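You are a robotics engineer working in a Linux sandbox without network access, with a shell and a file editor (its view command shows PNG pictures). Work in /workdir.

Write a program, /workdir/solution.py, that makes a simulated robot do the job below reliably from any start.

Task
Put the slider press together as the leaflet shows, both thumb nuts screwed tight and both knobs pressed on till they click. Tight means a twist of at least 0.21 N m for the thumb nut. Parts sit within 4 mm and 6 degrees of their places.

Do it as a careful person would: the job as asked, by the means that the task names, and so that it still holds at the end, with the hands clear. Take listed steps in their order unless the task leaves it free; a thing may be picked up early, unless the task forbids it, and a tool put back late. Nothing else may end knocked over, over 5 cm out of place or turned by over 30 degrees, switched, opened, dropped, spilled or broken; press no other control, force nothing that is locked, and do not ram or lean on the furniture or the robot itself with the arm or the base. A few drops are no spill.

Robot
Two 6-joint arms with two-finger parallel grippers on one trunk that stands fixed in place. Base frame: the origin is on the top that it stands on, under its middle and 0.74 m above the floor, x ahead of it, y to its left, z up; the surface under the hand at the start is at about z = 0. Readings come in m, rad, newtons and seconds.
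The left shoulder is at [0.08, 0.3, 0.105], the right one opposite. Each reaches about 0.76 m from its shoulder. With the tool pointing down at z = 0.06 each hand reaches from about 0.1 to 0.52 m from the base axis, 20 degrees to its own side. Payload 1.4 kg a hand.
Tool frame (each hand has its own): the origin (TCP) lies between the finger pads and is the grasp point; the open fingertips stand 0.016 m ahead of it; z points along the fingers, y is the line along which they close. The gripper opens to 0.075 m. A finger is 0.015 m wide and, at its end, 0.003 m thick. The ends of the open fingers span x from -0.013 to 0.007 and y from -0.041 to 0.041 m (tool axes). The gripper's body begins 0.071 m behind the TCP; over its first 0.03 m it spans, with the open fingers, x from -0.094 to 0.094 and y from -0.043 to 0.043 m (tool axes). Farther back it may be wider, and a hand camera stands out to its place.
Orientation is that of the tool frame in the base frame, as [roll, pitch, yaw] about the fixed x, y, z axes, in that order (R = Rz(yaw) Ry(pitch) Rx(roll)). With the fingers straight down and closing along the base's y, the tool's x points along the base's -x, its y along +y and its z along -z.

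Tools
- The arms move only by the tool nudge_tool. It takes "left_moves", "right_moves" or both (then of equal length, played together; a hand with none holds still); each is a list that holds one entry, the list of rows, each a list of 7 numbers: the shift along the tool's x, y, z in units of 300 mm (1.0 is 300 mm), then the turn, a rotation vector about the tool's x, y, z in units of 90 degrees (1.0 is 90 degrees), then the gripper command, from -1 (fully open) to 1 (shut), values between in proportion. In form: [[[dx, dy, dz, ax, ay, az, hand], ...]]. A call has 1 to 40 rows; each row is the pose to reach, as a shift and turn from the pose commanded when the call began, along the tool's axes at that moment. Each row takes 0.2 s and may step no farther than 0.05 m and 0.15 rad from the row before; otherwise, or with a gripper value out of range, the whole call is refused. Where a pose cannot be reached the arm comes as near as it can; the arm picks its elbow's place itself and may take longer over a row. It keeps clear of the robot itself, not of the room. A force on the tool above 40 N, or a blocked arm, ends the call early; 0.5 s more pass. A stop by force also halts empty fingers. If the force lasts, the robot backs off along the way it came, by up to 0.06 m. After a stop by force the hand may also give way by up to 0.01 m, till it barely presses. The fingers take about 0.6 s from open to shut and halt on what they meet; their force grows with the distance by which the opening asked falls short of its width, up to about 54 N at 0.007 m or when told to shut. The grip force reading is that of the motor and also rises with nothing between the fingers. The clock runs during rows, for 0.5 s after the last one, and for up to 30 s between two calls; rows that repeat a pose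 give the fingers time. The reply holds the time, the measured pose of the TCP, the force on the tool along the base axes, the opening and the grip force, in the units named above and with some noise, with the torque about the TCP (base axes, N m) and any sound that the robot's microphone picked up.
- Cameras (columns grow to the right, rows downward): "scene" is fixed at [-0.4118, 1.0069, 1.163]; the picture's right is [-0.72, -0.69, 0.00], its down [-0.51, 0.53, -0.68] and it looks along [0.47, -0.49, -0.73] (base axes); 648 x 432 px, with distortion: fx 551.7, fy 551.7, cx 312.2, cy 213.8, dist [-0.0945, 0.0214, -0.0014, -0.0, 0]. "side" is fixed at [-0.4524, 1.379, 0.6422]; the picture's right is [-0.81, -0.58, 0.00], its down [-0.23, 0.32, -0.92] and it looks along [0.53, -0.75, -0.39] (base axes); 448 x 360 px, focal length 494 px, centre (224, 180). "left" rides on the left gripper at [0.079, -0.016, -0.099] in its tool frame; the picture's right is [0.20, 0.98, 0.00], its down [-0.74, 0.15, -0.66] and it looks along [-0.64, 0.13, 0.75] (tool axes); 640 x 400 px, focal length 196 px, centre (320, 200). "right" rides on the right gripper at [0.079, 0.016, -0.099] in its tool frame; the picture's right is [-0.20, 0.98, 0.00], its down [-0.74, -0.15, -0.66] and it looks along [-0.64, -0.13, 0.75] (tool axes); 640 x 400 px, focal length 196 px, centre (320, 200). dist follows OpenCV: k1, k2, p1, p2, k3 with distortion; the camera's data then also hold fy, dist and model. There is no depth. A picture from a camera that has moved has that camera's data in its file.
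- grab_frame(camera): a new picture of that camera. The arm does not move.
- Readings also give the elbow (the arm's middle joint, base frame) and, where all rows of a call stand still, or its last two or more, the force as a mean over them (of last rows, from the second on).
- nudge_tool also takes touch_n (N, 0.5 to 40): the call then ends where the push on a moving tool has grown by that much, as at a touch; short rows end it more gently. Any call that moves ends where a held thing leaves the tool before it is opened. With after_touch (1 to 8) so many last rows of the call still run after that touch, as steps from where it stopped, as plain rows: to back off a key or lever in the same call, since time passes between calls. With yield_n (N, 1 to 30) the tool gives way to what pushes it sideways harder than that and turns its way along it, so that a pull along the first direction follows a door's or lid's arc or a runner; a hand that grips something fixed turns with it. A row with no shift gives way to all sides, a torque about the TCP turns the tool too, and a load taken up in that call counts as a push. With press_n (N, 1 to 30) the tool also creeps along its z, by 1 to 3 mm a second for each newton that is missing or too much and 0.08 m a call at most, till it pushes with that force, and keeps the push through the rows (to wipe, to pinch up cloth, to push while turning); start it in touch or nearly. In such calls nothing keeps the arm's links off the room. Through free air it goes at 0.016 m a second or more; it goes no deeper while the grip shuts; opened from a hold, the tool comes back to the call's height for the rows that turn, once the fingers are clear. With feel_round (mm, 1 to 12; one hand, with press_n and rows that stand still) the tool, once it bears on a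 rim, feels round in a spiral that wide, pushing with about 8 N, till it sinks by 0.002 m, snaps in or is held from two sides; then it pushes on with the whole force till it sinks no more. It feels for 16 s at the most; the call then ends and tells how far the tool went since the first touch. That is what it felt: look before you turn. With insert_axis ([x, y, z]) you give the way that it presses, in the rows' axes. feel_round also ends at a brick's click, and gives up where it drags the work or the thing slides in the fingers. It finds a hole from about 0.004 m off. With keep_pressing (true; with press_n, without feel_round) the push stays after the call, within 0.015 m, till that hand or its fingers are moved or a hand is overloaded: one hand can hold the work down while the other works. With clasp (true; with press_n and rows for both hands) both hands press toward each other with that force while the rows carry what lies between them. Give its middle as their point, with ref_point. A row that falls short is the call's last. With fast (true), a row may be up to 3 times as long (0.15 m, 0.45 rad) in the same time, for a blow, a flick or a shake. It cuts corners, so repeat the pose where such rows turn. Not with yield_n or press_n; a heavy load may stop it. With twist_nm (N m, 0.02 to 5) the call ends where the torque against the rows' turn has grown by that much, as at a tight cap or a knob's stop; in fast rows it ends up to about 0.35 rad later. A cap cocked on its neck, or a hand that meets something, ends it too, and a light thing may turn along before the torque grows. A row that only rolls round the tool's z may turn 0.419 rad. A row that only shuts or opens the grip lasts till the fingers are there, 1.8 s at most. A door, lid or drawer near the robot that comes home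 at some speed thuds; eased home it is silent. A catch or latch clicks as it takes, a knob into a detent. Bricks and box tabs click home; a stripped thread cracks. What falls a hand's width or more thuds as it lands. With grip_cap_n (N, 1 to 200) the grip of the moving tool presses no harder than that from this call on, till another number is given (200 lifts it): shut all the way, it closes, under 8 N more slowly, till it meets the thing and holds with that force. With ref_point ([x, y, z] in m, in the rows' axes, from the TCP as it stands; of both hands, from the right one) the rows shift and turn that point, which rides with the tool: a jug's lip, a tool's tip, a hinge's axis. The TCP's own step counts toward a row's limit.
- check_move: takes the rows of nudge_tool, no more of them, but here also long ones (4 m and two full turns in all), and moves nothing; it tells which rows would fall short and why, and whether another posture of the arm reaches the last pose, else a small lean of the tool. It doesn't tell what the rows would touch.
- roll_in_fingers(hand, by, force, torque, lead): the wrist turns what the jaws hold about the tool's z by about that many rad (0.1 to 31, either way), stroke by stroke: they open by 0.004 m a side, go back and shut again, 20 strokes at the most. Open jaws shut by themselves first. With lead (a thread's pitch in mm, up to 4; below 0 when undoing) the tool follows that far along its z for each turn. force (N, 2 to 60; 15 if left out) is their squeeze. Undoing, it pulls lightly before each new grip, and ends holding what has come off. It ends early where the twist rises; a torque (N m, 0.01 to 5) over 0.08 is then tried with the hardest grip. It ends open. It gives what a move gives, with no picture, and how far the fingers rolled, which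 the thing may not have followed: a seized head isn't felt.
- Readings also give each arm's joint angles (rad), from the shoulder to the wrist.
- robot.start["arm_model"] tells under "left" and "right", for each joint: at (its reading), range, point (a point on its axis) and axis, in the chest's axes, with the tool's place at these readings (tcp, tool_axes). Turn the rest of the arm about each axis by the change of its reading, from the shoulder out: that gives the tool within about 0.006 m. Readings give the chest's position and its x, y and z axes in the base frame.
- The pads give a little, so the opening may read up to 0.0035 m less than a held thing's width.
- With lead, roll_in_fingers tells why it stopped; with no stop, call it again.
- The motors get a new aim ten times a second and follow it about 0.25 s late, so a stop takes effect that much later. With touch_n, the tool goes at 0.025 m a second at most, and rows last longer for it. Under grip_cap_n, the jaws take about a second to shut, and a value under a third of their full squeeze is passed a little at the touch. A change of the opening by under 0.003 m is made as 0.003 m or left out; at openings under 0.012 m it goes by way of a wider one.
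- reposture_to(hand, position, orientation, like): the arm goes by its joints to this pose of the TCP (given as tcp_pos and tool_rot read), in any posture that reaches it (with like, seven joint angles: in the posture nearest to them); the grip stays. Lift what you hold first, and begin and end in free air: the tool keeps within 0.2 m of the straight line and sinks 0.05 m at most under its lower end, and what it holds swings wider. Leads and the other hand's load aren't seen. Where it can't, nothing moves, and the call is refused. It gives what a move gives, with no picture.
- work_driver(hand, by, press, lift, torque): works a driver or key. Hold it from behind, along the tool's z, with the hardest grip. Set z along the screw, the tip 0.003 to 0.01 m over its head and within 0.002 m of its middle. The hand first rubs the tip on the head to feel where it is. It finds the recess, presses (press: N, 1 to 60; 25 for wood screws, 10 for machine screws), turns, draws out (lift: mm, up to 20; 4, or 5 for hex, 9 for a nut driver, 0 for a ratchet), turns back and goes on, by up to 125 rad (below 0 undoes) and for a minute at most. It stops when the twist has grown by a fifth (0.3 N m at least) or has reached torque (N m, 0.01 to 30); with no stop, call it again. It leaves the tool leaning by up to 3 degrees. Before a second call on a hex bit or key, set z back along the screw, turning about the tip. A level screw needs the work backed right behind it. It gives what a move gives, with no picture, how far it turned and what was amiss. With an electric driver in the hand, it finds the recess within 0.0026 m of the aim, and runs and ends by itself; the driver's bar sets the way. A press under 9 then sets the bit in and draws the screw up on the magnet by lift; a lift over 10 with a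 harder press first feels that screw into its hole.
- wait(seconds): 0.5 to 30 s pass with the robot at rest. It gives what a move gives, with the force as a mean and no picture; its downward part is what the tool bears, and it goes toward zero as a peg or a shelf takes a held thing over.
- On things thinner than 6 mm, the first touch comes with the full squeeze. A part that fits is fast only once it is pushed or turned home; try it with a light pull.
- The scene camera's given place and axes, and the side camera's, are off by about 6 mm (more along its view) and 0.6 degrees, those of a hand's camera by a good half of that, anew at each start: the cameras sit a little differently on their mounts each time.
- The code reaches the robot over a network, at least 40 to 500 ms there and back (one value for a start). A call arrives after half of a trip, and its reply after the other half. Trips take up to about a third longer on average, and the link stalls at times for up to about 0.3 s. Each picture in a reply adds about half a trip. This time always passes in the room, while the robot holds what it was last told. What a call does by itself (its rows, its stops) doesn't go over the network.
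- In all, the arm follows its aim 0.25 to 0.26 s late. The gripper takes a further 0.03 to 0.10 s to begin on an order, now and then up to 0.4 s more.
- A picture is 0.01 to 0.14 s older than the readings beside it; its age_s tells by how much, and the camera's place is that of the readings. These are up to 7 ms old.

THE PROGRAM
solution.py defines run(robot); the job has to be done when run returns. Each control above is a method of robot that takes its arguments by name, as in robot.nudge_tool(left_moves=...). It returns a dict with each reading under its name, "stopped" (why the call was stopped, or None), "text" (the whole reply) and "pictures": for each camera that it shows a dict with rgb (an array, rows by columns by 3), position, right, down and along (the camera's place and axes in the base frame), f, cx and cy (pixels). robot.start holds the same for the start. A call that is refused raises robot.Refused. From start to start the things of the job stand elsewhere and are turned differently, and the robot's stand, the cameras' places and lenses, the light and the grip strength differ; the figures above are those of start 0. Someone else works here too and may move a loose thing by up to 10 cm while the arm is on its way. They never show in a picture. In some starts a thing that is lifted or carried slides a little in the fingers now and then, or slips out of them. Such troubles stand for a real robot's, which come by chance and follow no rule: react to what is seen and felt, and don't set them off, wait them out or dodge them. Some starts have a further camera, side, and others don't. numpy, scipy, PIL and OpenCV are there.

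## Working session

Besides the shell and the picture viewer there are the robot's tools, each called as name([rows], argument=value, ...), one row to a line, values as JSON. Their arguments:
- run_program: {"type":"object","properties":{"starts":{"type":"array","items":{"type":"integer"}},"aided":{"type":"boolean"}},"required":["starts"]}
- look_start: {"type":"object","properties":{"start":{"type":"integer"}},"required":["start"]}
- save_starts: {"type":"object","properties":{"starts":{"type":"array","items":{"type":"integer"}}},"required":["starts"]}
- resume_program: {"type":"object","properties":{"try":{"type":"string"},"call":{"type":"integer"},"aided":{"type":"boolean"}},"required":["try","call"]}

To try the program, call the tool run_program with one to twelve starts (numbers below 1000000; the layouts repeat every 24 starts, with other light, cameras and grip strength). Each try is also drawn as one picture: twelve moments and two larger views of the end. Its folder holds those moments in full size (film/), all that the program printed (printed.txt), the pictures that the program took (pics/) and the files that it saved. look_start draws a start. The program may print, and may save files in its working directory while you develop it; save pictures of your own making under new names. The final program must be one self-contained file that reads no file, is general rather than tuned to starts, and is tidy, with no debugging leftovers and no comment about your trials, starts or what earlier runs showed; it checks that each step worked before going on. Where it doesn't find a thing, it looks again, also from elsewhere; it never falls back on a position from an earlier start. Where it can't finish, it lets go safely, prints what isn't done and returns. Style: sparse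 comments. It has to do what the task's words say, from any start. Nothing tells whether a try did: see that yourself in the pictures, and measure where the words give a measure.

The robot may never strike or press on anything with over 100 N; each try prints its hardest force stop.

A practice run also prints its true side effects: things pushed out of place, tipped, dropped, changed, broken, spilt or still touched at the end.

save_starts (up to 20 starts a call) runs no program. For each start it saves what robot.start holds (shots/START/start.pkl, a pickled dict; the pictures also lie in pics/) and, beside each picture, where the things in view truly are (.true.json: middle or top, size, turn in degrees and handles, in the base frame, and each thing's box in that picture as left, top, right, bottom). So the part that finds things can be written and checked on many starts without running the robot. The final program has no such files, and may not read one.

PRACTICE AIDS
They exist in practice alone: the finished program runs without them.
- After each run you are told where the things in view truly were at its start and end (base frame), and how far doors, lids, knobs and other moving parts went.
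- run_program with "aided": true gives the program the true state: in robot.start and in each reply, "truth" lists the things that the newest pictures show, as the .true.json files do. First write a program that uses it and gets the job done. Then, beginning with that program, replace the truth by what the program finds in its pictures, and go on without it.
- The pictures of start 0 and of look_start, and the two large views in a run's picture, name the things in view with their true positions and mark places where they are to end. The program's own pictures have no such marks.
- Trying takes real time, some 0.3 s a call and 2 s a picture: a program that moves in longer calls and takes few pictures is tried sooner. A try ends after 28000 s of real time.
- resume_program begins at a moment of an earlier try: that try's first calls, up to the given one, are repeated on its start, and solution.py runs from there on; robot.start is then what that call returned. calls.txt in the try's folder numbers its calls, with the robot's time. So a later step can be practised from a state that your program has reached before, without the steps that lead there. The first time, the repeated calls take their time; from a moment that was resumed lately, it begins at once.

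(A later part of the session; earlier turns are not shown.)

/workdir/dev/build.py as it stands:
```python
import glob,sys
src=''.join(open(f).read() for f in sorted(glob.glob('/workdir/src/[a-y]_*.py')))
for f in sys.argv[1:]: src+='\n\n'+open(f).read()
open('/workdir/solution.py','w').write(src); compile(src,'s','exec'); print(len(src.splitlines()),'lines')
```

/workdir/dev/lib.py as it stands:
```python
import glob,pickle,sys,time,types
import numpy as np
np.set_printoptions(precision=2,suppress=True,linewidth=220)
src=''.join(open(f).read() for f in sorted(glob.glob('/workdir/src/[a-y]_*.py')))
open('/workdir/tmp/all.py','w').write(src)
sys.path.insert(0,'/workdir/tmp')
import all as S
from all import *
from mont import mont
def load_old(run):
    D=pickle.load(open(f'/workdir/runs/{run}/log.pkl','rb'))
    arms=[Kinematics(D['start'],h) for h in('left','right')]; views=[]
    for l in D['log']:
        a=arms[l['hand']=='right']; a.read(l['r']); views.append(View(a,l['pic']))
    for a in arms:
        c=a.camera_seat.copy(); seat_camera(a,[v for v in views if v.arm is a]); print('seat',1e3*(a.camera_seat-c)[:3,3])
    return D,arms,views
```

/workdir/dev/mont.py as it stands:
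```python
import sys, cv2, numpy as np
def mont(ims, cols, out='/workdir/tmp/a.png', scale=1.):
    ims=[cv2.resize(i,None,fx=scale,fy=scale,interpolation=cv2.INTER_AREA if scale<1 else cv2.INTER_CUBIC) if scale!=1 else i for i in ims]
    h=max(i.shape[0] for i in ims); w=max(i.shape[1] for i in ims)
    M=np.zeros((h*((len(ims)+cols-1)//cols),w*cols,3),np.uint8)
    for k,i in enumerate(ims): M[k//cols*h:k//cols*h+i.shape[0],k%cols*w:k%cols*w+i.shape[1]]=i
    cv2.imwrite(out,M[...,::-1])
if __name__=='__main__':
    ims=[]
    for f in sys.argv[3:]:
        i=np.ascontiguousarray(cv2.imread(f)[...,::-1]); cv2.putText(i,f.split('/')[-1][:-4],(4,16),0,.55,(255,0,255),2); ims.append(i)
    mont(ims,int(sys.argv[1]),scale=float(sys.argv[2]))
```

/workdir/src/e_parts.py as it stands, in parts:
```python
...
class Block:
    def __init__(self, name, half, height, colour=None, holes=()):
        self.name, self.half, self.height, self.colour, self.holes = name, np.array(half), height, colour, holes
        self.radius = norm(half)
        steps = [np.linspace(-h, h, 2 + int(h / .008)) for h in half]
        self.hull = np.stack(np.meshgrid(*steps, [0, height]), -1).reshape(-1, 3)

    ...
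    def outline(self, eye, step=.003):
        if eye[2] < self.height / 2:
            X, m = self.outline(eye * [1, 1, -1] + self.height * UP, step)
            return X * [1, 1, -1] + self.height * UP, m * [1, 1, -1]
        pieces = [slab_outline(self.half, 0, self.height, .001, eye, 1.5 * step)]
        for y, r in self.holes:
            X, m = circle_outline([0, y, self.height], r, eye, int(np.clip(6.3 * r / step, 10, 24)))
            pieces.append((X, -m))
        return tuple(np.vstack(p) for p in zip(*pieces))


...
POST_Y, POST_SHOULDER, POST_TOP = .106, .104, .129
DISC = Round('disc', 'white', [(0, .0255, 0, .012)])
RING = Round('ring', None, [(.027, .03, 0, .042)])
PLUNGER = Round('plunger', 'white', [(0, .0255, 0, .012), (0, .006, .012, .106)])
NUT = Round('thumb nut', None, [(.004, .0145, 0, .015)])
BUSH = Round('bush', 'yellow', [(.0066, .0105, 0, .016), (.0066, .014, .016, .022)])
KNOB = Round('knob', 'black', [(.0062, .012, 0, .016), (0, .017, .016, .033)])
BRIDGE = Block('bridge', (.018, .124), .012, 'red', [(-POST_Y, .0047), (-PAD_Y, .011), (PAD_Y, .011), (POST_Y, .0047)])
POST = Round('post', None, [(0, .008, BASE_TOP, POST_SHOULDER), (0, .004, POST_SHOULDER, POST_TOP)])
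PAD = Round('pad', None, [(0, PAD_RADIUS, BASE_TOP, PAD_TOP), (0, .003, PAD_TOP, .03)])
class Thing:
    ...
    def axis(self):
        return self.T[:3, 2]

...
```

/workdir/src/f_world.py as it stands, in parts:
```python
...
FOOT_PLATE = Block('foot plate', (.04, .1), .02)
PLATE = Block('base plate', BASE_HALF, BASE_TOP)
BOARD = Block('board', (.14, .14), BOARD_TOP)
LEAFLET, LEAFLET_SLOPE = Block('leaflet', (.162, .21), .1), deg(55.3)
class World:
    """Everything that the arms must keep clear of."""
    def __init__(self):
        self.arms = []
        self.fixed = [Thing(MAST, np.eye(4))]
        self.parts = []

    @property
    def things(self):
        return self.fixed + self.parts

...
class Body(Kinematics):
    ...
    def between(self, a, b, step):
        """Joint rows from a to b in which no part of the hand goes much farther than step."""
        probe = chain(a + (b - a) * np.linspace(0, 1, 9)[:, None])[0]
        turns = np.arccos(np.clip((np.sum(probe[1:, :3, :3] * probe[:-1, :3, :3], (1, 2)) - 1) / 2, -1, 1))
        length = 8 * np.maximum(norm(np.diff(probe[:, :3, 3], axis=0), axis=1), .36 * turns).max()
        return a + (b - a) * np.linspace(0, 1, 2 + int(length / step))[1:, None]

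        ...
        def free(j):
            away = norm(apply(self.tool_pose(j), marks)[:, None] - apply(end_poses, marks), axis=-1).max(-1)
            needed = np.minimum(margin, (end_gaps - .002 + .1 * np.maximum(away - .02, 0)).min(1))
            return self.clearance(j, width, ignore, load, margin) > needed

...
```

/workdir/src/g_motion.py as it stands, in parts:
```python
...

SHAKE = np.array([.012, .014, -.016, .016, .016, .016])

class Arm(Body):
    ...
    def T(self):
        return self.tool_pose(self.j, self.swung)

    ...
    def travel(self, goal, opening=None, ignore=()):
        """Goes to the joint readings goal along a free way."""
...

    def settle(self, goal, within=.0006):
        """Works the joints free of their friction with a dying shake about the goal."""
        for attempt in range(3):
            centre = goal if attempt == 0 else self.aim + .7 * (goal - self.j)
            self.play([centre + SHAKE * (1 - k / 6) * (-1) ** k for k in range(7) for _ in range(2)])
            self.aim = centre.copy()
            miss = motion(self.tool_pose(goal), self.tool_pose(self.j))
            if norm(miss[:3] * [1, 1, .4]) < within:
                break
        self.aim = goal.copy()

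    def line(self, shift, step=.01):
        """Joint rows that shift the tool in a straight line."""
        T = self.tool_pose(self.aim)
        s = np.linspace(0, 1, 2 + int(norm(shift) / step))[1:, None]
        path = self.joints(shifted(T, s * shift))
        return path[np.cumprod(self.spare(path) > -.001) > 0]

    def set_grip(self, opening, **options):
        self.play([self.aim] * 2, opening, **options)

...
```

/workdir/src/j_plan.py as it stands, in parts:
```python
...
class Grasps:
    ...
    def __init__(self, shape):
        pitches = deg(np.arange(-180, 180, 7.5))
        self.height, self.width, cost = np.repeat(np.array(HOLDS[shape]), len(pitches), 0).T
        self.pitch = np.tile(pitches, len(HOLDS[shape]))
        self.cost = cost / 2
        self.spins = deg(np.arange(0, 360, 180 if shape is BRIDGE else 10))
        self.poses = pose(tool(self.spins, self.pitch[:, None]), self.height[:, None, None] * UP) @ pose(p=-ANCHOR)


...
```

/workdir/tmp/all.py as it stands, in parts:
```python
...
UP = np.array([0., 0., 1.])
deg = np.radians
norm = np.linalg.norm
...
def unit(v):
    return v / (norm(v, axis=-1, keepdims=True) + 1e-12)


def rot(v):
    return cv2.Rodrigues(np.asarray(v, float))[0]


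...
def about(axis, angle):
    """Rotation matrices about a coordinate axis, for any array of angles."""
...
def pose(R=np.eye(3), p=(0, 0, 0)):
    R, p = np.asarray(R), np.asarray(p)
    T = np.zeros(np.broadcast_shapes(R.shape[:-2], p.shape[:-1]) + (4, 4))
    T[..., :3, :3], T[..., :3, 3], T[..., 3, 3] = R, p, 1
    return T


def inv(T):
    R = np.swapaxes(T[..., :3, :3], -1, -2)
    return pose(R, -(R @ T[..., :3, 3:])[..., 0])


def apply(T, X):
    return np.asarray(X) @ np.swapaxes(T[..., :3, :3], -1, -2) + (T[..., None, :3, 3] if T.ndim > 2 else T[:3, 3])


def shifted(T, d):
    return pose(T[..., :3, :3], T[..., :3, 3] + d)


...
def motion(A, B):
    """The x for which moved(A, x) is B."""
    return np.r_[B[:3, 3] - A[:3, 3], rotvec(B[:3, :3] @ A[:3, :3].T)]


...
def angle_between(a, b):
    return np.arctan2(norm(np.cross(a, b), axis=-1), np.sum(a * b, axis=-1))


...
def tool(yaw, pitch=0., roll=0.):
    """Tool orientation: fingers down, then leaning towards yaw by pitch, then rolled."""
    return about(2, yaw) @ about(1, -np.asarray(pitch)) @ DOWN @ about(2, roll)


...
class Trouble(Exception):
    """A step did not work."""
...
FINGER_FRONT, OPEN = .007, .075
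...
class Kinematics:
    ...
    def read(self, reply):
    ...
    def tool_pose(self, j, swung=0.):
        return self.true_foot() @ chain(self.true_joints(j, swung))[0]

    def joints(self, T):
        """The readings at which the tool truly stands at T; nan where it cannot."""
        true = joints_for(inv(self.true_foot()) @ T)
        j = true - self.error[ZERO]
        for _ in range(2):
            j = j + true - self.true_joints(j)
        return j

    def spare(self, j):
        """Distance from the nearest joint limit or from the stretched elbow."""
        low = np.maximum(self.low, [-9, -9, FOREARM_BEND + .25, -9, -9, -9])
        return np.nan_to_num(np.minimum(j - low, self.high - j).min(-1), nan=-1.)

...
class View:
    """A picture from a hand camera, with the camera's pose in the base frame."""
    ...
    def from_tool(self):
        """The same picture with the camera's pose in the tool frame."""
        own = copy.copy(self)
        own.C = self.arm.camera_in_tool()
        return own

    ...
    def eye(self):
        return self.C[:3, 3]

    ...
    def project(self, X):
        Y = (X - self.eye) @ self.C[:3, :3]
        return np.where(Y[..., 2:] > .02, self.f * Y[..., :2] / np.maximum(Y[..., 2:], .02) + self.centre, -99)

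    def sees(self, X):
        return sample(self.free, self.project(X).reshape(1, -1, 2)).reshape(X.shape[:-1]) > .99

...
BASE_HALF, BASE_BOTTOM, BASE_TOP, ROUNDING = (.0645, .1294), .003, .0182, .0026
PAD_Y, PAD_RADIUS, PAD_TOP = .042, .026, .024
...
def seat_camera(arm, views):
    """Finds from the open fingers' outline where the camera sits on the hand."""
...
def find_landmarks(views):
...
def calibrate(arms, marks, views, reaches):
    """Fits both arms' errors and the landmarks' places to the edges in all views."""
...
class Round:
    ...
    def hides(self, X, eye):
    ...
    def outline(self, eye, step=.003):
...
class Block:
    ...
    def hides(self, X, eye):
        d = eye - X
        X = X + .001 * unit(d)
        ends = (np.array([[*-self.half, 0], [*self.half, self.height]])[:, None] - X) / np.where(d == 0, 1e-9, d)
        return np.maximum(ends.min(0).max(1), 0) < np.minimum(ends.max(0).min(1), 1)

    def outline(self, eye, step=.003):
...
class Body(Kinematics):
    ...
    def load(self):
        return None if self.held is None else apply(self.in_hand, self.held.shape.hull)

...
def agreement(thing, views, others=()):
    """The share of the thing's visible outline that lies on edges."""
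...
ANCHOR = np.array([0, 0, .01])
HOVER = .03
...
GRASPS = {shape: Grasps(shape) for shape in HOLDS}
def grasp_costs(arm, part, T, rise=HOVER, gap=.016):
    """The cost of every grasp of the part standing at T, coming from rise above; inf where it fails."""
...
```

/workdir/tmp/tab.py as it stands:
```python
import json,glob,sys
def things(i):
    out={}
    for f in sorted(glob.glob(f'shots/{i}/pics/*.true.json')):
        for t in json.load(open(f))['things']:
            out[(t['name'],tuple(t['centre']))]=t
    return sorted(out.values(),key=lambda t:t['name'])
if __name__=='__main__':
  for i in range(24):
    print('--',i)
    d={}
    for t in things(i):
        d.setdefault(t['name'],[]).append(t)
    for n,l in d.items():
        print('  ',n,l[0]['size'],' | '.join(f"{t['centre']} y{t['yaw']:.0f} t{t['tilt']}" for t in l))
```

```bash
cd /workdir; python3 - <<'E'
p='/workdir/src/g_motion.py'; s=open(p).read()
a=s.index('    def settle'); b=s.index('    def line')
s=s[:a]+'''    def settle(self, goal, within=.0006, size=1.):
        """Works the joints free of their friction with a dying shake about the goal."""
        for attempt in range(4):
            centre = goal if attempt == 0 else self.aim + .7 * (goal - self.j)
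            self.play([centre + size * SHAKE * (1 - k / 12) * (-1) ** k for k in range(13)])
            miss = motion(self.tool_pose(goal), self.tool_pose(self.j))
            if norm(miss[:3] * [1, 1, .7]) < within:
                break
        self.aim = goal.copy()

    def glide(self, goal, step=.008):
        """A short straight move that is known to be free."""
        cut = self.play(self.between(self.aim, goal, step))
        if cut:
            raise Trouble(f'the {self.name} hand was stopped: {cut}')

    def reach(self, T):
        j = self.joints(T)
        if self.spare(j) < 0:
            raise Trouble(f'the {self.name} arm does not reach there')
        return j

'''+s[b:]
s=s.replace("SHAKE = np.array([.012, .014, -.016, .016, .016, .016])","SHAKE = np.array([.009, .011, -.012, .012, .012, .013])")
open(p,'w').write(s)
p='/workdir/src/e_parts.py'; s=open(p).read()
s=s.replace("def __init__(self, name, half, height, colour=None, holes=()):","def __init__(self, name, half, height, colour=None, holes=(), rounding=ROUNDING):")
s=s.replace("        self.radius = norm(half)\n","        self.radius, self.rounding = norm(half), rounding\n")
s=s.replace("self.height, .001, eye","self.height, self.rounding, eye")
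s=s.replace("(POST_Y, .0047)])","(POST_Y, .0047)], .001)")
open(p,'w').write(s)
p='/workdir/src/f_world.py'; s=open(p).read()
s=s.replace("PLATE = Block('base plate', BASE_HALF, BASE_TOP)","PLATE = Block('base plate', BASE_HALF, BASE_TOP - BASE_BOTTOM)")
s=s.replace("        self.parts = []\n","        self.press, self.parts = [], []\n").replace("return self.fixed + self.parts","return self.fixed + self.press + self.parts")
open(p,'w').write(s)
E
cat > src/m_job.py <<'E'


# ---------------------------------------------------------------- the job

# Survey poses about each arm's foot: bearing, distance, height, pitch and roll.
SURVEY = ([(a, .31, .185, .15, 85) for a in (95, 60, 25, -10, -45)] + [(a, .38, .21, .3, 0) for a in (-55, -15, 25)]
          + [(a, .31, .185, .15, -85) for a in (-55, -20, 15, 50)] + [(60, .38, .21, .3, 0)])
# For each part: its distance from the press's middle, its seat's height, and the height at which it first meets something.
PLACES = {
    DISC: (PAD_Y, PAD_TOP, .03),
    RING: (PAD_Y, BASE_TOP, .036),
    PLUNGER: (PAD_Y, .036, .06),
    BRIDGE: (0, POST_SHOULDER, .142),
    NUT: (POST_Y, POST_TOP, POST_TOP),
    BUSH: (PAD_Y, .11, .142),
    KNOB: (PAD_Y, .128, .142),
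}


class Job:
    def __init__(self, robot):
        self.world = World()
        self.arms = [Arm(robot, name, self.world) for name in ('left', 'right')]
        self.views = []

    def survey(self):
        for arm in self.arms:
            arm.play(arm.line(.04 * UP, .03))
        for arm in self.arms:
            arm.travel(arm.parked)
        for arm in self.arms:
            for bearing, r, z, pitch, roll in SURVEY:
                a = deg(bearing) * arm.side
                arm.travel(arm.reach(arm.foot @ pose(tool(a, pitch, deg(roll) * arm.side), [r * np.cos(a), r * np.sin(a), z])))
                self.views.append(arm.look())
            arm.travel(arm.parked)
            seat_camera(arm, [view for view in self.views if view.arm is arm])
        marks = find_landmarks(self.views)
        calibrate(self.arms, marks, self.views, (30, 20, 12, 6, 3, 3))
        self.base = marks[0].T
        self.world.press = [Thing(PLATE, shifted(self.base, BASE_BOTTOM * UP))] + [
            Thing(shape, self.base @ pose(p=[0, side * y, 0])) for shape, y in ((POST, POST_Y), (PAD, PAD_Y)) for side in (-1, 1)]
        self.world.fixed += [Thing(BOARD, mark.T) for mark in marks[1:]]

    def use(self, arm):
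        for other in self.arms:
            if other is not arm and np.abs(other.j - other.parked).max() > .1:
                other.travel(other.parked)

    def pick(self, arm, part, hold, spin):
        grasps = GRASPS[part.shape]
        self.use(arm)
        hover = arm.reach(shifted(part.T @ grasps.poses[hold, spin], HOVER * UP))
        arm.travel(hover, min(grasps.width[hold] + .016, OPEN))
        arm.settle(hover, .002)
        view = arm.look()
        self.refine(part, view)
        goal = arm.reach(part.T @ grasps.poses[hold, spin])
        arm.glide(arm.reach(shifted(arm.tool_pose(goal), HOVER * UP)))
        arm.glide(arm.reach(shifted(arm.tool_pose(goal), .002 * UP)))
        arm.settle(goal, .0008, .6)
        arm.set_grip(0)
        if abs(arm.width - grasps.width[hold] + .001) > .004:
            raise Trouble('missed')
        arm.held, arm.in_hand = part, inv(arm.T) @ part.T
        arm.in_hand[1, 3] -= apply(arm.in_hand, grasps.height[hold] * UP)[1]
        arm.play(arm.line(HOVER * UP))

    def refine(self, part, view):
        flat = part.axis[2] > .999
        frame = pose(p=part.middle)
        fit([part], [view], frame, [.004, .004, .0004 if flat else .002, *[.005 if flat else .05] * 2, .05], (6, 3, 2), self.world.things)

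    def measure_held(self, arm, view):
        part = Thing(arm.held.shape, arm.in_hand)
        fit([part], [view.from_tool()], pose(p=ANCHOR), [.0015, .0003, .001, .006, .04, .02], (6, 3, 2))
        arm.in_hand = part.T
        arm.held.T = arm.T @ arm.in_hand

    def measure_press(self, view):
        """The press's pose as this view has it."""
        pieces = [Thing(t.shape, t.T) for t in self.world.press + [p for p in self.world.parts if p.fitted]]
        held = [view.arm.held] if view.arm.held else []
        return fit(pieces, [view], self.base, [.002, .002, .001, .005, .005, .01], (6, 3, 2), pieces + held)
E
cat > dev/dbg.py <<'E'
import pickle, time, traceback
np.set_printoptions(precision=2, suppress=True, linewidth=200)
TRUE = {'forming disc': DISC, 'forming ring': RING, 'plunger': PLUNGER, 'thumb nut': NUT, 'guide bush': BUSH, 'press knob': KNOB, 'press bridge': BRIDGE}
LOG = dict(calls=[], looks=[], fits=[])
class Spy:
    def __init__(s, robot):
        s.r, s.start, s.Refused, s.n, s.truth, s.all = robot, robot.start, robot.Refused, 0, [], []
        s.note(robot.start)
    def note(s, r):
        if r.get('truth'): s.truth = r['truth']; s.all += r['truth']
    def __getattr__(s, name):
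        def call(**kw):
            r = getattr(s.r, name)(**kw); s.n += 1; s.note(r)
            LOG['calls'].append((name, kw, {k: v for k, v in r.items() if k != 'pictures'}))
            extra = {k: v for k, v in r.items() if v is not None and k not in s.start and k != 'truth'}
            if extra or r.get('stopped'): print('   call', s.n, name, r.get('stopped'), extra)
            return r
        return call
_look, _play, _fit = Arm.look, Arm.play, fit
def look(s):
    v = _look(s); v.n = s.robot.n; v.truth = s.robot.truth
    LOG['looks'].append(dict(n=v.n, arm=s.name, j=v.j, swung=v.swung, width=v.width, f=v.f, centre=v.centre, truth=v.truth, in_hand=s.in_hand if s.held else None,
        held=s.held.shape.name if s.held else None, error=s.error.copy(), seat=s.camera_seat.copy(), things=[(t.shape.name, t.T.copy(), t is s.held) for t in s.world.things]))
    return v
def play(s, path, *a, **k):
    r = _play(s, path, *a, **k); LOG.setdefault('plays', []).append((s.robot.n, s.name, s.aim.copy(), s.j.copy(), s.reply[s.name + '_ft_force'], s.reply[s.name + '_torque'], s.held is not None)); return r
def fit(things, views, *a, **k):
    before = [t.T.copy() for t in things]; r = _fit(things, views, *a, **k)
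    if len(views) <= 2: LOG['fits'].append(dict(n=[v.n for v in views], C=[v.C.copy() for v in views], things=[(t.shape.name, b, t.T.copy()) for t, b in zip(things, before)]))
    return r
Arm.look, Arm.play = look, play
def mm(A, B):
    x = motion(A, B); return np.r_[x[:3] * 1e3, np.degrees(x[3:])].round(1)
def gauge(job, truth):
    B = [t for t in truth if t['name'] == 'press base'][-1]
    return job.base @ inv(pose(about(2, deg(B['yaw'] + 90)), [*B['centre'][:2], 0]))
def truth_parts(job, robot):
    G = gauge(job, robot.all); tr = list({(t['name'], *np.round(t['centre'], 2)): t for t in robot.all}.values())
    for t in tr:
        if t['name'] == 'leaflet':
            job.world.fixed.append(Thing(LEAFLET, G @ pose(about(2, deg(t['yaw'] + 90)), [*t['centre'][:2], 0]) @ pose(about(1, -LEAFLET_SLOPE), [-.0965, 0, 0]) @ pose(p=[.162, 0, -.1])))
        if t['name'] not in TRUE: continue
        sh = TRUE[t['name']]; c = apply(G, t['centre'])
        if any(p.shape is sh and norm(p.middle - c) < .015 for p in job.world.parts): continue
        views = sorted([v for v in job.views if v.sees(c[None])[0]], key=lambda v: norm(v.eye - c))[:6]; best = (-1, None)
        for az in (np.arange(12) * np.pi / 6 if t['tilt'] % 180 else [0]):
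            R = rot(deg(t['tilt']) * np.array([np.cos(az), np.sin(az), 0])) @ about(2, deg(t['yaw'] + 90))
            p = Thing(sh, pose(R, c) @ pose(p=[0, 0, -sh.height / 2])); a = .1 if t['tilt'] % 180 else 1e-4
            fit([p], views, pose(p=c), [.003, .003, .002 if t['tilt'] % 180 else .0003, a, a, .03], (4, 3, 2))
            best = max(best, (agreement(p, views), p), key=lambda b: b[0])
        job.world.parts.append(best[1]); print(sh.name, c, 't', t['tilt'], 'off', 1e3 * (best[1].middle - c), round(np.degrees(angle_between(best[1].axis, UP))), 'agree', round(best[0], 2), len(views))
def true_in_base(robot, shape, near=None):
    B = [t for t in robot.all if t['name'] == 'press base'][-1]
    I = inv(pose(about(2, deg(B['yaw'] + 90)), [*B['centre'][:2], 0]))
    return [(apply(I, t['centre']) * 1e3, t['tilt']) for t in robot.truth if TRUE.get(t['name']) is shape and norm(apply(I, t['centre'])[:2]) < .13], B['centre'], B['yaw']
def save():
    pickle.dump(LOG, open('log.pkl', 'wb'))
E
cat > dev/e6.py <<'E'
def wrench(arm): return np.array(arm.reply[arm.name + '_ft_force']), np.array(arm.reply[arm.name + '_torque'])
def install(job, robot, shape, side):
    y, seat, entry = PLACES[shape]
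    local = pose(p=[0, side * y, seat]); best = (np.inf,)
    for part in job.world.parts:
        if part.shape is shape and not part.fitted:
            for arm in job.arms:
                a = grasp_costs(arm, part, part.T); b = grasp_costs(arm, part, job.base @ local, entry - seat + .012, .008)
                c = a.min(1) + 2 * b.min(1); h = c.argmin()
                if c[h] < best[0]: best = (c[h], part, arm, h, a[h].argmin(), b[h].argmin())
    if np.isinf(best[0]): raise Trouble('no plan ' + shape.name)
    _, part, arm, h, s0, s1 = best; G = GRASPS[shape]
    print('==', shape.name, side, arm.name, 'cost', round(best[0], 2), 'pitch', np.degrees(G.pitch[h]), 'h', G.height[h], 'n', robot.n)
    T0 = part.T.copy(); job.pick(arm, part, h, s0); print(' width', arm.width, 'vs plan', mm(inv(G.poses[h, s0]), arm.in_hand))
    H0 = arm.in_hand; job.measure_held(arm, arm.look()); print(' in hand', mm(H0, arm.in_hand))
    local = local @ pose(about(2, G.spins[s1] - G.spins[s0]))
    def goal(B, z): return arm.reach(shifted(B @ local, (z - seat) * UP) @ inv(arm.in_hand))
    j = goal(job.base, entry + .01); arm.travel(j); arm.settle(j)
    for z in (entry + .004,):
        v = arm.look(); H0 = arm.in_hand; job.measure_held(arm, v); B = job.measure_press(v)
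        print(' n', v.n, 'in hand', mm(H0, arm.in_hand), 'press', mm(job.base, B), 'mine', 1e3 * apply(inv(B), part.middle), 'true', true_in_base(robot, shape))
        j = goal(B, z); arm.glide(j); arm.settle(j, .0005, .7)
    n = int((entry + .004 - seat + .003) / .001)
    path = np.array([goal(B, z) + .5 * SHAKE * (-1) ** k * (k < n - 1) for k, z in enumerate(np.linspace(entry + .004, seat - .003, n))])
    arm.play(path)
    v = arm.look(); H0 = arm.in_hand; job.measure_held(arm, v); B = job.measure_press(v)
    print(' down n', v.n, 'in hand', mm(H0, arm.in_hand), 'mine', 1e3 * apply(inv(B), part.middle), 'true', true_in_base(robot, shape), wrench(arm))
    arm.aim_was = arm.aim; arm.play([goal(B, max(seat, apply(inv(B), part.T[:3, 3])[2]))])
    arm.set_grip(G.width[h] + .008); arm.held = None; part.T = job.base @ local; part.fitted = True
    arm.play(arm.line(.04 * UP)); v = arm.look(); print(' left n', v.n, true_in_base(robot, shape))
    return arm, part
def run(robot):
    robot = Spy(robot); job = Job(robot)
    try:
        job.survey(); truth_parts(job, robot)
        for shape in (DISC, RING, PLUNGER, BRIDGE):
            for side in ((1,) if shape is BRIDGE else (-1, 1)): install(job, robot, shape, side)
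    except Exception: traceback.print_exc(file=__import__('sys').stdout)
    save()
E
python3 dev/build.py dev/dbg.py dev/e6.py; python3 tmp/tab.py | awk '/^--/{l=$2} /press base/{print l,$6,$7}' | tr '\n' ';'
```

```text
1225 lines
0 [0.358, 0.25,;1 [0.308, 0.1,;2 [0.358, 0.3,;3 [0.358, -0.05,;4 [0.358, 0.25,;5 [0.358, 0.05,;6 [0.358, 0.3,;7 [0.358, -0.15,;8 [0.358, 0.15,;9 [0.358, 0.3,;10 [0.358, 0.25,;11 [0.358, -0.05,;12 [0.358, 0.05,;13 [0.358, 0.3,;14 [0.358, -0.15,;15 [0.358, 0.15,;16 [0.358, -0.05,;17 [0.308, 0.0,;18 [0.258, 0.25,;19 [0.358, 0.15,;20 [0.358, 0.05,;21 [0.358, 0.15,;22 [0.358, 0.25,;23 [0.358, 0.25,;
```

run_program(starts=[1], aided=true)

```text
start 1: the program ran to its end; ended at 401 s after 209 calls; force stops 0; side effects: none; picture: runs/011_start1/film.png
truly, at the start (base frame, m): press bridge middle [0.366, 0.378, 0.014], turned -84.0 degrees; forming disc middle [0.452, 0.172, 0.006], turned -125.0 degrees; forming ring middle [0.176, 0.289, 0.029], turned 123.0 degrees; plunger middle [0.256, -0.227, 0.061], turned -78.0 degrees; guide bush middle [0.156, 0.485, 0.019], turned -61.0 degrees; forming disc middle [0.161, 0.413, 0.014], turned -78.0 degrees; forming ring middle [0.451, 0.387, 0.026], turned 12.0 degrees; plunger middle [0.517, -0.185, 0.057], turned -42.0 degrees; guide bush middle [0.342, 0.624, 0.011], turned -125.0 degrees; thumb nut middle [0.049, -0.136, 0.008], turned -83.0 degrees; press knob middle [0.355, -0.098, 0.025], turned 99.0 degrees; thumb nut middle [0.419, -0.077, 0.016], turned 116.0 degrees; press knob middle [0.255, -0.084, 0.025], turned -19.0 degrees; blue board middle [0.351, -0.207, 0.004], turned -91.0 degrees; blue board middle [0.291, 0.404, 0.004], turned -88.0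 degrees; press base middle [0.308, 0.1, 0.065], turned -90.0 degrees
truly, at the end (base frame, m): press bridge middle [0.366, 0.378, 0.014], turned -84.0 degrees; forming disc middle [0.308, 0.058, 0.031], turned -98.0 degrees; forming ring middle [0.308, 0.058, 0.04], turned 105.0 degrees; plunger middle [0.309, 0.058, 0.09], turned -49.0 degrees; guide bush middle [0.156, 0.485, 0.019], turned -61.0 degrees; forming disc middle [0.308, 0.142, 0.031], turned 172.0 degrees; forming ring middle [0.308, 0.142, 0.04], turned -28.0 degrees; plunger middle [0.309, 0.143, 0.09], turned 11.0 degrees; guide bush middle [0.342, 0.624, 0.011], turned -125.0 degrees; thumb nut middle [0.049, -0.136, 0.008], turned -83.0 degrees; press knob middle [0.355, -0.098, 0.025], turned 99.0 degrees; thumb nut middle [0.419, -0.077, 0.016], turned 116.0 degrees; press knob middle [0.255, -0.084, 0.025], turned -19.0 degrees; press base middle [0.308, 0.1, 0.065], turned -90.0 degrees; blue board middle [0.291, 0.404, 0.004], turned -88.0 degrees; leaflet middle [0.611, 0.085, 0.133], turned -91.0 degrees
f": [2.094, -2.094]}
   call 194 nudge_tool None {"right joints allow a turn about the tool's z of": [2.094, -2.094]}
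   call 195 nudge_tool None {"right joints allow a turn about the tool's z of": [2.094, -2.094]}
   call 196 nudge_tool None {"right joints allow a turn about the tool's z of": [2.094, -2.094]}
   call 197 nudge_tool None {"right joints allow a turn about the tool's z of": [2.094, -2.094]}
   call 198 grab_frame None {'taken': ''}
 n 198 in hand [ 0.3  0.2 -1.3 -0.   0.6  0.3] press [ 1.9  0.1  2.   0.5 -0.3  0.2] mine [ -0.57  42.63 124.75] true ([(array([  1., -42.,  90.]), 0), (array([  0.,  43., 123.]), 1)], [0.308, 0.1, 0.065], -90.0)
   call 199 nudge_tool None {"right joints allow a turn about the tool's z of": [2.094, -2.094]}
   call 200 nudge_tool None {"right joints allow a turn about the tool's z of": [2.094, -2.094]}
   call 201 nudge_tool None {"right joints allow a turn about the tool's z of": [2.094, -2.094]}
   call 202 nudge_tool None {"right joints allow a turn about the tool's z of": [2.094, -2.094]}
   call 203 nudge_tool None {"right joints allow a turn about the tool's z of": [2.094, -2.094]}
   call 204 nudge_tool None {"right joints allow a turn about the tool's z of": [2.094, -2.094]}
   call 205 grab_frame None {'taken': ''}
 down n 205 in hand [-0.2 -0.4  0.2  0.1  0.7 -0.4] mine [ 0.29 42.84 92.24] true ([(array([  1., -42.,  90.]), 0), (array([ 1., 43., 90.]), 0)], [0.308, 0.1, 0.065], -90.0) (array([-4.7, -8.9, -0.8]), array([ 0.02,  0.1 , -0.05]))
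   call 206 nudge_tool None {"right joints allow a turn about the tool's z of": [2.094, -2.094]}
   call 207 nudge_tool None {'left_mean force': [0.27, 0.26, 0.05], 'right_mean force': [-0.76, -2.17, -1.3], "right joints allow a turn about the tool's z of": [2.094, -2.094]}
   call 208 nudge_tool None {"right joints allow a turn about the tool's z of": [2.094, -2.094]}
   call 209 grab_frame None {'taken': ''}
 left n 209 ([(array([  1., -42.,  90.]), 0), (array([ 1., 43., 90.]), 0)], [0.308, 0.1, 0.065], -90.0)
Traceback (most recent call last):
  File "solution.py", line 1223, in run
    for side in ((1,) if shape is BRIDGE else (-1, 1)): install(job, robot, shape, side)
                                                        ~~~~~~~^^^^^^^^^^^^^^^^^^^^^^^^^
  File "solution.py", line 1197, in install
    if np.isinf(best[0]): raise Trouble('no plan ' + shape.name)
                          ^^^^^^^^^^^^^^^^^^^^^^^^^^^^^^^^^^^^^^
<run_path>.Trouble: no plan bridge
```

```bash
cd /workdir; sed -i "s/and k != 'truth'}/and k not in ('truth', 'taken') and 'allow a turn' not in k and 'mean force' not in k}/" dev/dbg.py; grep -v "   call" runs/011_start1/printed.txt | cut -c1-250 | head -70; grep "   call" runs/011_start1/printed.txt | grep -v "None {\"\(left\|right\) joints allow\|taken\|mean force" | head
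```

```text
bridge [0.36 0.38 0.01] t 0 off [ 0.45 -1.04 -0.22] 0 agree 0.82 5
disc [0.45 0.18 0.01] t 0 off [-1.29 -0.41 -0.49] 0 agree 0.75 6
ring [0.17 0.29 0.03] t 0 off [ 0.73 -0.18 -0.35] 0 agree 0.67 6
plunger [ 0.26 -0.22  0.06] t 0 off [-0.4  -0.09  0.83] 0 agree 0.77 6
bush [0.15 0.49 0.02] t 0 off [ 0.51 -0.9  -0.48] 0 agree 0.7 6
disc [0.15 0.41 0.01] t 0 off [ 0.27 -0.65 -0.61] 0 agree 0.87 6
ring [0.44 0.39 0.03] t 10 off [ 0.49 -0.84 -1.81] 10 agree 0.56 6
plunger [ 0.52 -0.18  0.06] t 11 off [-0.67 -0.06  1.29] 11 agree 0.73 6
bush [0.33 0.63 0.01] t 0 off [-0.03 -0.87 -0.28] 0 agree 0.69 6
thumb nut [ 0.05 -0.14  0.01] t 0 off [-0.04 -0.09 -0.15] 0 agree 0.61 4
knob [ 0.36 -0.09  0.03] t 0 off [ 0.23 -0.39  0.16] 0 agree 0.43 6
thumb nut [ 0.42 -0.07  0.02] t 0 off [-0.31 -0.15 -0.27] 0 agree 0.57 6
knob [ 0.26 -0.08  0.03] t 0 off [ 0.07 -0.37  0.11] 0 agree 0.45 6
== disc -1 left cost 0.08 pitch 0.0 h 0.0085 n 57
 width 0.0498 vs plan [ 0.5  0.   0.5 -0.   0.   0.1]
 in hand [-0.3  0.1  0.1 -0.  -0.6  0. ]
 n 71 in hand [-0.   0.1 -0.  -0.  -0.3  0. ] press [ 0.5  0.2  0.5  0.2 -0.4  0.2] mine [  0.15 -41.88  45.4 ] true ([(array([  0., -43.,  47.]), 0)], [0.308, 0.1, 0.065], -90.0)
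 down n 75 in hand [ 0.3 -0.1 -0.3  0.   0.2 -0. ] mine [ -0.86 -41.01  30.  ] true ([(array([  0., -42.,  31.]), 0)], [0.308, 0.1, 0.065], -90.0) (array([-6.5,  3.8, -0.8]), array([-0.05,  0.  , -0.04]))
 left n 79 ([(array([  0., -42.,  31.]), 0)], [0.308, 0.1, 0.065], -90.0)
== disc 1 left cost 0.01 pitch 0.0 h 0.0085 n 79
 width 0.0502 vs plan [-1.   0.  -0.2 -0.1 -0.2 -0. ]
 in hand [-0.5  0.1  0.6 -0.  -0.  -0. ]
 n 92 in hand [-0.2  0.   0.1 -0.  -0.5 -0. ] press [-0.1  1.3  0.2  0.1 -0.1 -0. ] mine [ 1.06 40.86 45.44] true ([(array([  0., -42.,  31.]), 0), (array([ 1., 41., 47.]), 0)], [0.308, 0.1, 0.065], -90.0)
 down n 99 in hand [ 0.5 -0.1 -0.4 -0.   0.1  0. ] mine [-0.57 41.47 30.12] true ([(array([  0., -42.,  31.]), 0), (array([ 0., 42., 31.]), 0)], [0.308, 0.1, 0.065], -90.0) (array([0.5, 0.2, 1.4]), array([0.03, 0.01, 0.03]))
 left n 103 ([(array([  0., -42.,  31.]), 0), (array([ 0., 42., 31.]), 0)], [0.308, 0.1, 0.065], -90.0)
== ring -1 left cost 0.09 pitch 0.0 h 0.026 n 103
 width 0.0589 vs plan [-0.7  0.  -0.2 -0.1 -0.1 -0. ]
 in hand [-0.3  0.3  0.1 -0.1  0.2 -0. ]
 n 118 in hand [ 1.3  0.   1.3 -0.  -0.3 -0. ] press [ 0.2  0.7  0.6  0.2 -0.4  0.1] mine [ -1.45 -41.93  64.52] true ([(array([ -2., -43.,  65.]), 1)], [0.308, 0.1, 0.065], -90.0)
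 down n 125 in hand [-0.1  0.   0.2 -0.   0.1  0. ] mine [ -0.25 -41.36  39.96] true ([(array([ -1., -42.,  40.]), 1)], [0.308, 0.1, 0.065], -90.0) (array([ 8.2, -4.4,  1. ]), array([0.  , 0.1 , 0.01]))
 left n 129 ([(array([  0., -42.,  40.]), 0)], [0.308, 0.1, 0.065], -90.0)
== ring 1 left cost 0.21 pitch 14.999999999999998 h 0.026 n 129
 width 0.0589 vs plan [-0.4  0.  -1.2 -0.  -0.2  0.1]
 in hand [ 0.1  0.5 -0.8 -0.2  0.3  0.5]
 n 145 in hand [ 0.3  0.  -0.1  0.   0.3 -0. ] press [ 0.3  1.6  0.3 -0.3 -0.2  0.1] mine [-0.14 40.68 67.12] true ([(array([  0., -42.,  40.]), 0), (array([-2., 42., 70.]), 0)], [0.308, 0.1, 0.065], -90.0)
 down n 150 in hand [-0.3 -0.  -0.1 -0.  -0.5  0. ] mine [ 1.26 41.26 39.66] true ([(array([  0., -42.,  40.]), 0), (array([-1., 43., 42.]), 1)], [0.308, 0.1, 0.065], -90.0) (array([ 4.5, -2. , -1.4]), array([-0.1 ,  0.07,  0.04]))
 left n 154 ([(array([  0., -42.,  40.]), 0), (array([ 0., 42., 40.]), 0)], [0.308, 0.1, 0.065], -90.0)
== plunger -1 right cost 0.69 pitch 22.5 h 0.07 n 154
 width 0.011 vs plan [ 0.4 -0.1  0.4  0.1  0.1  0. ]
 in hand [-0.1  0.1 -0.8 -0.  -0.1  0. ]
 n 170 in hand [-0.1  0.3 -0.2 -0.1 -0.1  0.3] press [ 1.8 -0.7  1.5  0.5 -0.5 -0.2] mine [  0.31 -40.3  121.51] true ([(array([  1., -41., 119.]), 1)], [0.308, 0.1, 0.065], -90.0)
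 down n 177 in hand [ 0.1 -0.2 -0.3  0.   1.4 -0.2] mine [ -0.02 -41.92  93.4 ] true ([(array([  1., -43.,  90.]), 1)], [0.308, 0.1, 0.065], -90.0) (array([-3.5, -4. , -1.3]), array([ 0.01,  0.01, -0.04]))
 left n 181 ([(array([  1., -42.,  90.]), 0)], [0.308, 0.1, 0.065], -90.0)
== plunger 1 right cost 1.31 pitch 29.999999999999996 h 0.07 n 181
 width 0.011 vs plan [0.5 0.  0.5 0.1 0.  0.1]
 in hand [-0.   0.1 -0.5  0.   0.   0. ]
 n 198 in hand [ 0.3  0.2 -1.3 -0.   0.6  0.3] press [ 1.9  0.1  2.   0.5 -0.3  0.2] mine [ -0.57  42.63 124.75] true ([(array([  1., -42.,  90.]), 0), (array([  0.,  43., 123.]), 1)], [0.308, 0.1, 0.065], -90.0)
 down n 205 in hand [-0.2 -0.4  0.2  0.1  0.7 -0.4] mine [ 0.29 42.84 92.24] true ([(array([  1., -42.,  90.]), 0), (array([ 1., 43., 90.]), 0)], [0.308, 0.1, 0.065], -90.0) (array([-4.7, -8.9, -0.8]), array([ 0.02,  0.1 , -0.05]))
 left n 209 ([(array([  1., -42.,  90.]), 0), (array([ 1., 43., 90.]), 0)], [0.308, 0.1, 0.065], -90.0)
Traceback (most recent call last):
  File "solution.py", line 1223, in run
    for side in ((1,) if shape is BRIDGE else (-1, 1)): install(job, robot, shape, side)
                                                        ~~~~~~~^^^^^^^^^^^^^^^^^^^^^^^^^
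  File "solution.py", line 1197, in install
    if np.isinf(best[0]): raise Trouble('no plan ' + shape.name)
                          ^^^^^^^^^^^^^^^^^^^^^^^^^^^^^^^^^^^^^^
<run_path>.Trouble: no plan bridge
```

View /workdir/runs/011_start1/film.png

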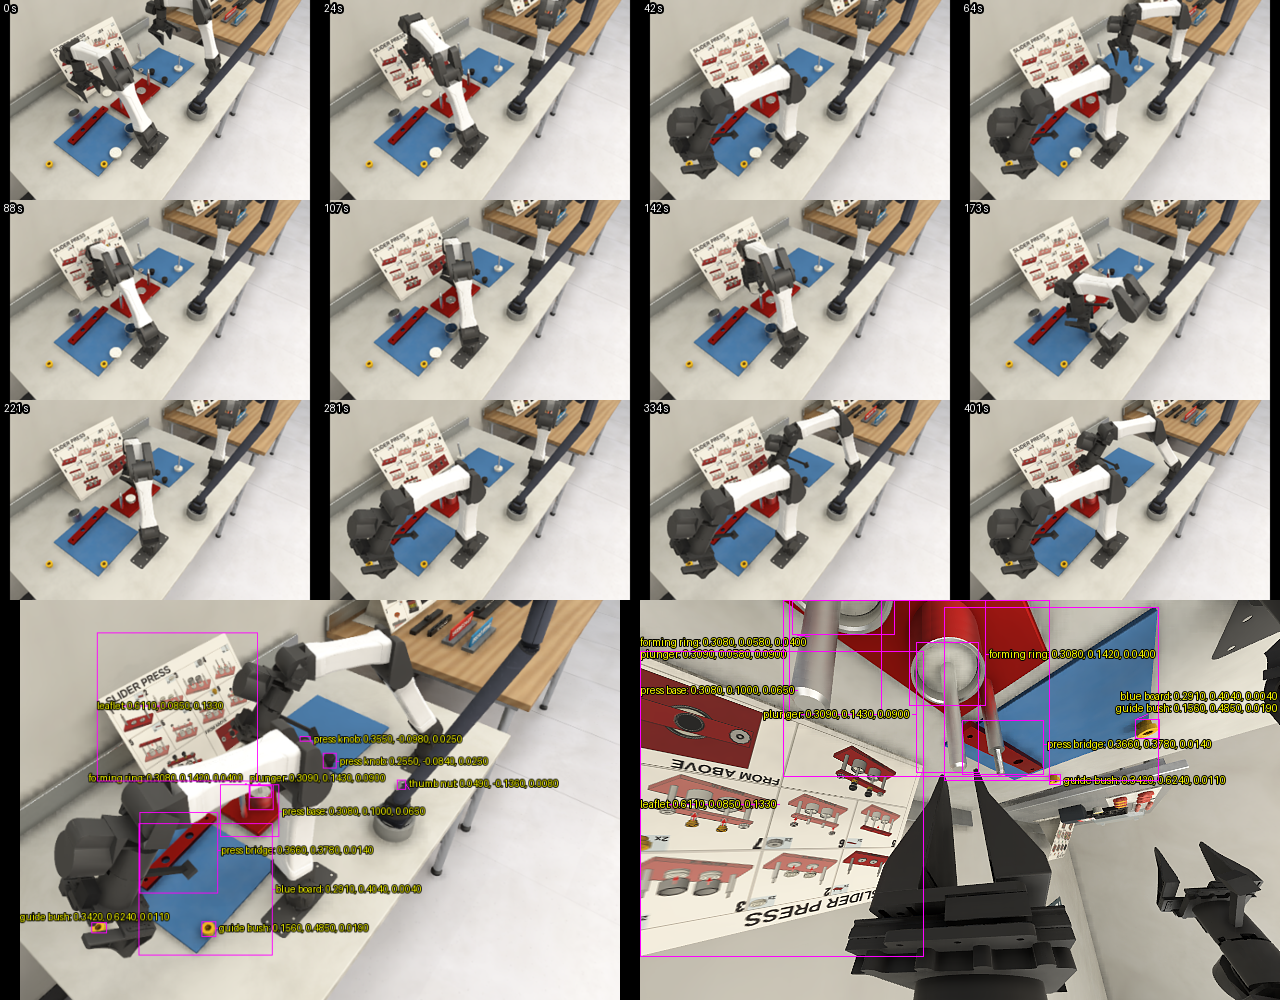

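```bash
cd /workdir; python3 - <<'E'
p='/workdir/src/j_plan.py'; s=open(p).read()
s=s.replace("deg(np.arange(0, 360, 180 if shape is BRIDGE else 10))","deg(np.arange(90, 450, 180 if shape is BRIDGE else 10))")
open(p,'w').write(s)
p='/workdir/dev/lib.py'; s=open(p).read()
s+='''
SHAPES={v.name:v for v in vars(S).values() if isinstance(v,(Round,Block))}
START0=pickle.load(open('/workdir/shots/0/start.pkl','rb'))
class Run:
    def __init__(s,name):
        s.dir=glob.glob(f'/workdir/runs/{name}*')[0]; s.L=pickle.load(open(s.dir+'/log.pkl','rb')); s.looks={l['n']:l for l in s.L['looks']}
    def view(s,n,final=False):
        l=s.looks[n]; a=Kinematics(START0,l['arm']); k=[x for x in s.L['looks'] if x['arm']==l['arm']][-1] if final else l
        a.error=k['error'].copy(); a.camera_seat=k['seat']; a.j,a.swung,a.width=l['j'],l['swung'],l['width']
        f=f"{s.dir}/pics/{n:03d}_{l['arm']}.png"
        v=View(a,dict(rgb=np.ascontiguousarray(cv2.imread(f)[...,::-1]),f=l['f'],cx=l['centre'][0]+.5,cy=l['centre'][1]+.5)); v.n=n; return v
    def things(s,n): return [Thing(SHAPES[a],T) for a,T,_ in s.looks[n]['things'] if a in SHAPES]
    def fits(s,n): return [f for f in s.L['fits'] if n in f['n']]
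def crop(v,c,h,things=(),size=420,step=.002,gamma=1,hide=True):
    d=norm(c-v.eye); z=(c-v.eye)/d; x=unit(np.cross(z,v.C[:3,1])); y=np.cross(z,x); q=np.linspace(-h,h,size)
    if np.abs(v.C[2,2])<.7 or v.eye[2]>0: x=unit(np.cross(z,UP)); y=np.cross(z,x)
    else: x=unit(np.cross(z,-UP)); y=np.cross(z,x)
    im=cv2.remap(v.raw,*v.project(c+q[None,:,None]*x+q[:,None,None]*y).astype(np.float32).transpose(2,0,1),cv2.INTER_CUBIC)
    im=(255*(im/255)**gamma).astype(np.uint8)
    for t in things:
        X,m=t.shape.outline(apply(inv(t.T),v.eye),step); W=apply(t.T,X)
        if hide:
            ok=v.sees(W)
            for o in things:
                if o is not t: ok&=~o.hides(W,v.eye)
            W=W[ok]
        W=W-v.eye; W=W/(W@z)[:,None]*d
        for a,b in np.c_[W@x,W@y]/h*(size-1)/2+(size-1)/2:
            if abs(a)<3e3 and abs(b)<3e3: cv2.circle(im,(int(round(a)),int(round(b))),1,(0,255,0),-1)
    cv2.putText(im,str(getattr(v,'n','')),(4,16),0,.55,(255,0,255),2)
    return im
def show_fit(R,n,k,h=None,c=None,**kw):
    v=R.view(n); f=R.fits(n)[k]; v.C=f['C'][f['n'].index(n)]; th=[Thing(SHAPES[a],T) for a,_,T in f['things']]
    return crop(v,th[0].middle if c is None else apply(th[0].T,c),h or 1.3*max(th[0].shape.radius,th[0].shape.height/2),th,**kw)
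'''
open(p,'w').write(s)
E
ls runs/011_start1/pics | grep png | tr '\n' ' ' | cut -c1-900; cd dev; cat > t2.py <<'E'
from lib import *
R=Run('011')
print(sorted(R.looks))
mont([show_fit(R,71,0),show_fit(R,71,1,.035,[0,-.042,.025]),show_fit(R,71,1,.025,[0,-.106,.11]),show_fit(R,118,0),show_fit(R,170,0,.07),show_fit(R,170,1,.025,[0,-.106,.11]),show_fit(R,198,1,.025,[0,.106,.11]),show_fit(R,198,1,.025,[0,-.042,.13]),show_fit(R,198,1,.025,[0,-.106,.11])],3)
E
python3 t2.py
```

```text
000_left.png 000_right.png 000_scene.png 000_side.png 006_left.png 009_left.png 011_left.png 013_left.png 016_left.png 018_left.png 021_left.png 023_left.png 026_left.png 028_left.png 030_left.png 033_left.png 035_left.png 039_right.png 042_right.png 044_right.png 046_right.png 049_right.png 051_right.png 054_right.png 056_right.png 059_right.png 061_right.png 063_right.png 066_right.png 068_right.png 074_left.png 083_left.png 089_left.png 094_left.png 098_left.png 102_left.png 109_left.png 114_left.png 123_left.png 127_left.png 131_left.png 138_left.png 145_left.png 154_left.png 158_left.png 163_left.png 170_left.png 176_left.png 182_left.png 186_left.png 191_right.png 198_right.png 205_right.png 213_right.png 217_right.png 220_right.png 229_right.png 236_right.png 244_right.png 248_right.png 
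[5, 7, 9, 11, 13, 15, 17, 19, 21, 23, 25, 27, 29, 32, 34, 36, 38, 40, 42, 44, 46, 48, 50, 52, 54, 56, 60, 67, 71, 75, 79, 82, 88, 92, 99, 103, 106, 112, 118, 125, 129, 133, 140, 145, 150, 154, 158, 164, 170, 177, 181, 184, 192, 198, 205, 209][ WARN:0@0.221] global loadsave.cpp:275 findDecoder imread_('/workdir/runs/011_start1/pics/071_left.png'): can't open/read file: check file path/integrity
Traceback (most recent call last):
  File "/workdir/dev/t2.py", line 4, in <module>
    mont([show_fit(R,71,0),show_fit(R,71,1,.035,[0,-.042,.025]),show_fit(R,71,1,.025,[0,-.106,.11]),show_fit(R,118,0),show_fit(R,170,0,.07),show_fit(R,170,1,.025,[0,-.106,.11]),show_fit(R,198,1,.025,[0,.106,.11]),show_fit(R,198,1,.025,[0,-.042,.13]),show_fit(R,198,1,.025,[0,-.106,.11])],3)
          ~~~~~~~~^^^^^^^^
  File "/workdir/dev/lib.py", line 50, in show_fit
    v=R.view(n); f=R.fits(n)[k]; v.C=f['C'][f['n'].index(n)]; th=[Thing(SHAPES[a],T) for a,_,T in f['things']]
  File "/workdir/dev/lib.py", line 28, in view
    v=View(a,dict(rgb=np.ascontiguousarray(cv2.imread(f)[...,::-1]),f=l['f'],cx=l['centre'][0]+.5,cy=l['centre'][1]+.5)); v.n=n; return v
                                           ~~~~~~~~~~~~~^^^^^^^^^^
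TypeError: 'NoneType' object is not subscriptable
```

View /workdir/tmp/a.png

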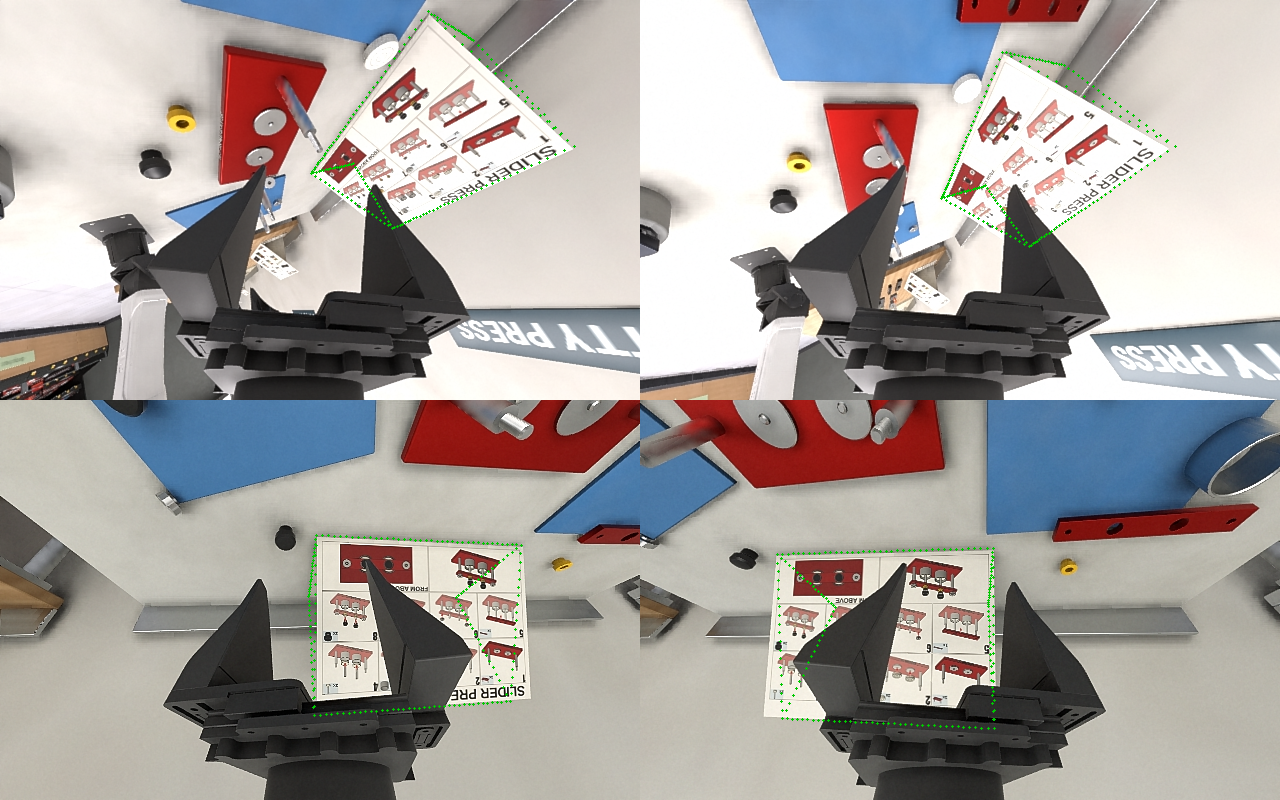

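```bash
cd /workdir/dev; python3 - <<'E'
p='/workdir/dev/lib.py'; s=open(p).read()
s=s.replace('''        f=f"{s.dir}/pics/{n:03d}_{l['arm']}.png"
''','''        f=sorted([f for f in glob.glob(s.dir+'/pics/*.png') if '/000_' not in f],key=lambda f:int(f.split('/')[-1].split('_')[0]))[sorted(s.looks).index(n)]
''')
s=s.replace("from mont import mont\n","from mont import mont\nimport os\nif os.path.exists('/workdir/tmp/a.png'): os.remove('/workdir/tmp/a.png')\n")
open(p,'w').write(s)
E
python3 t2.py >/dev/null
```

```text
(no output)
```

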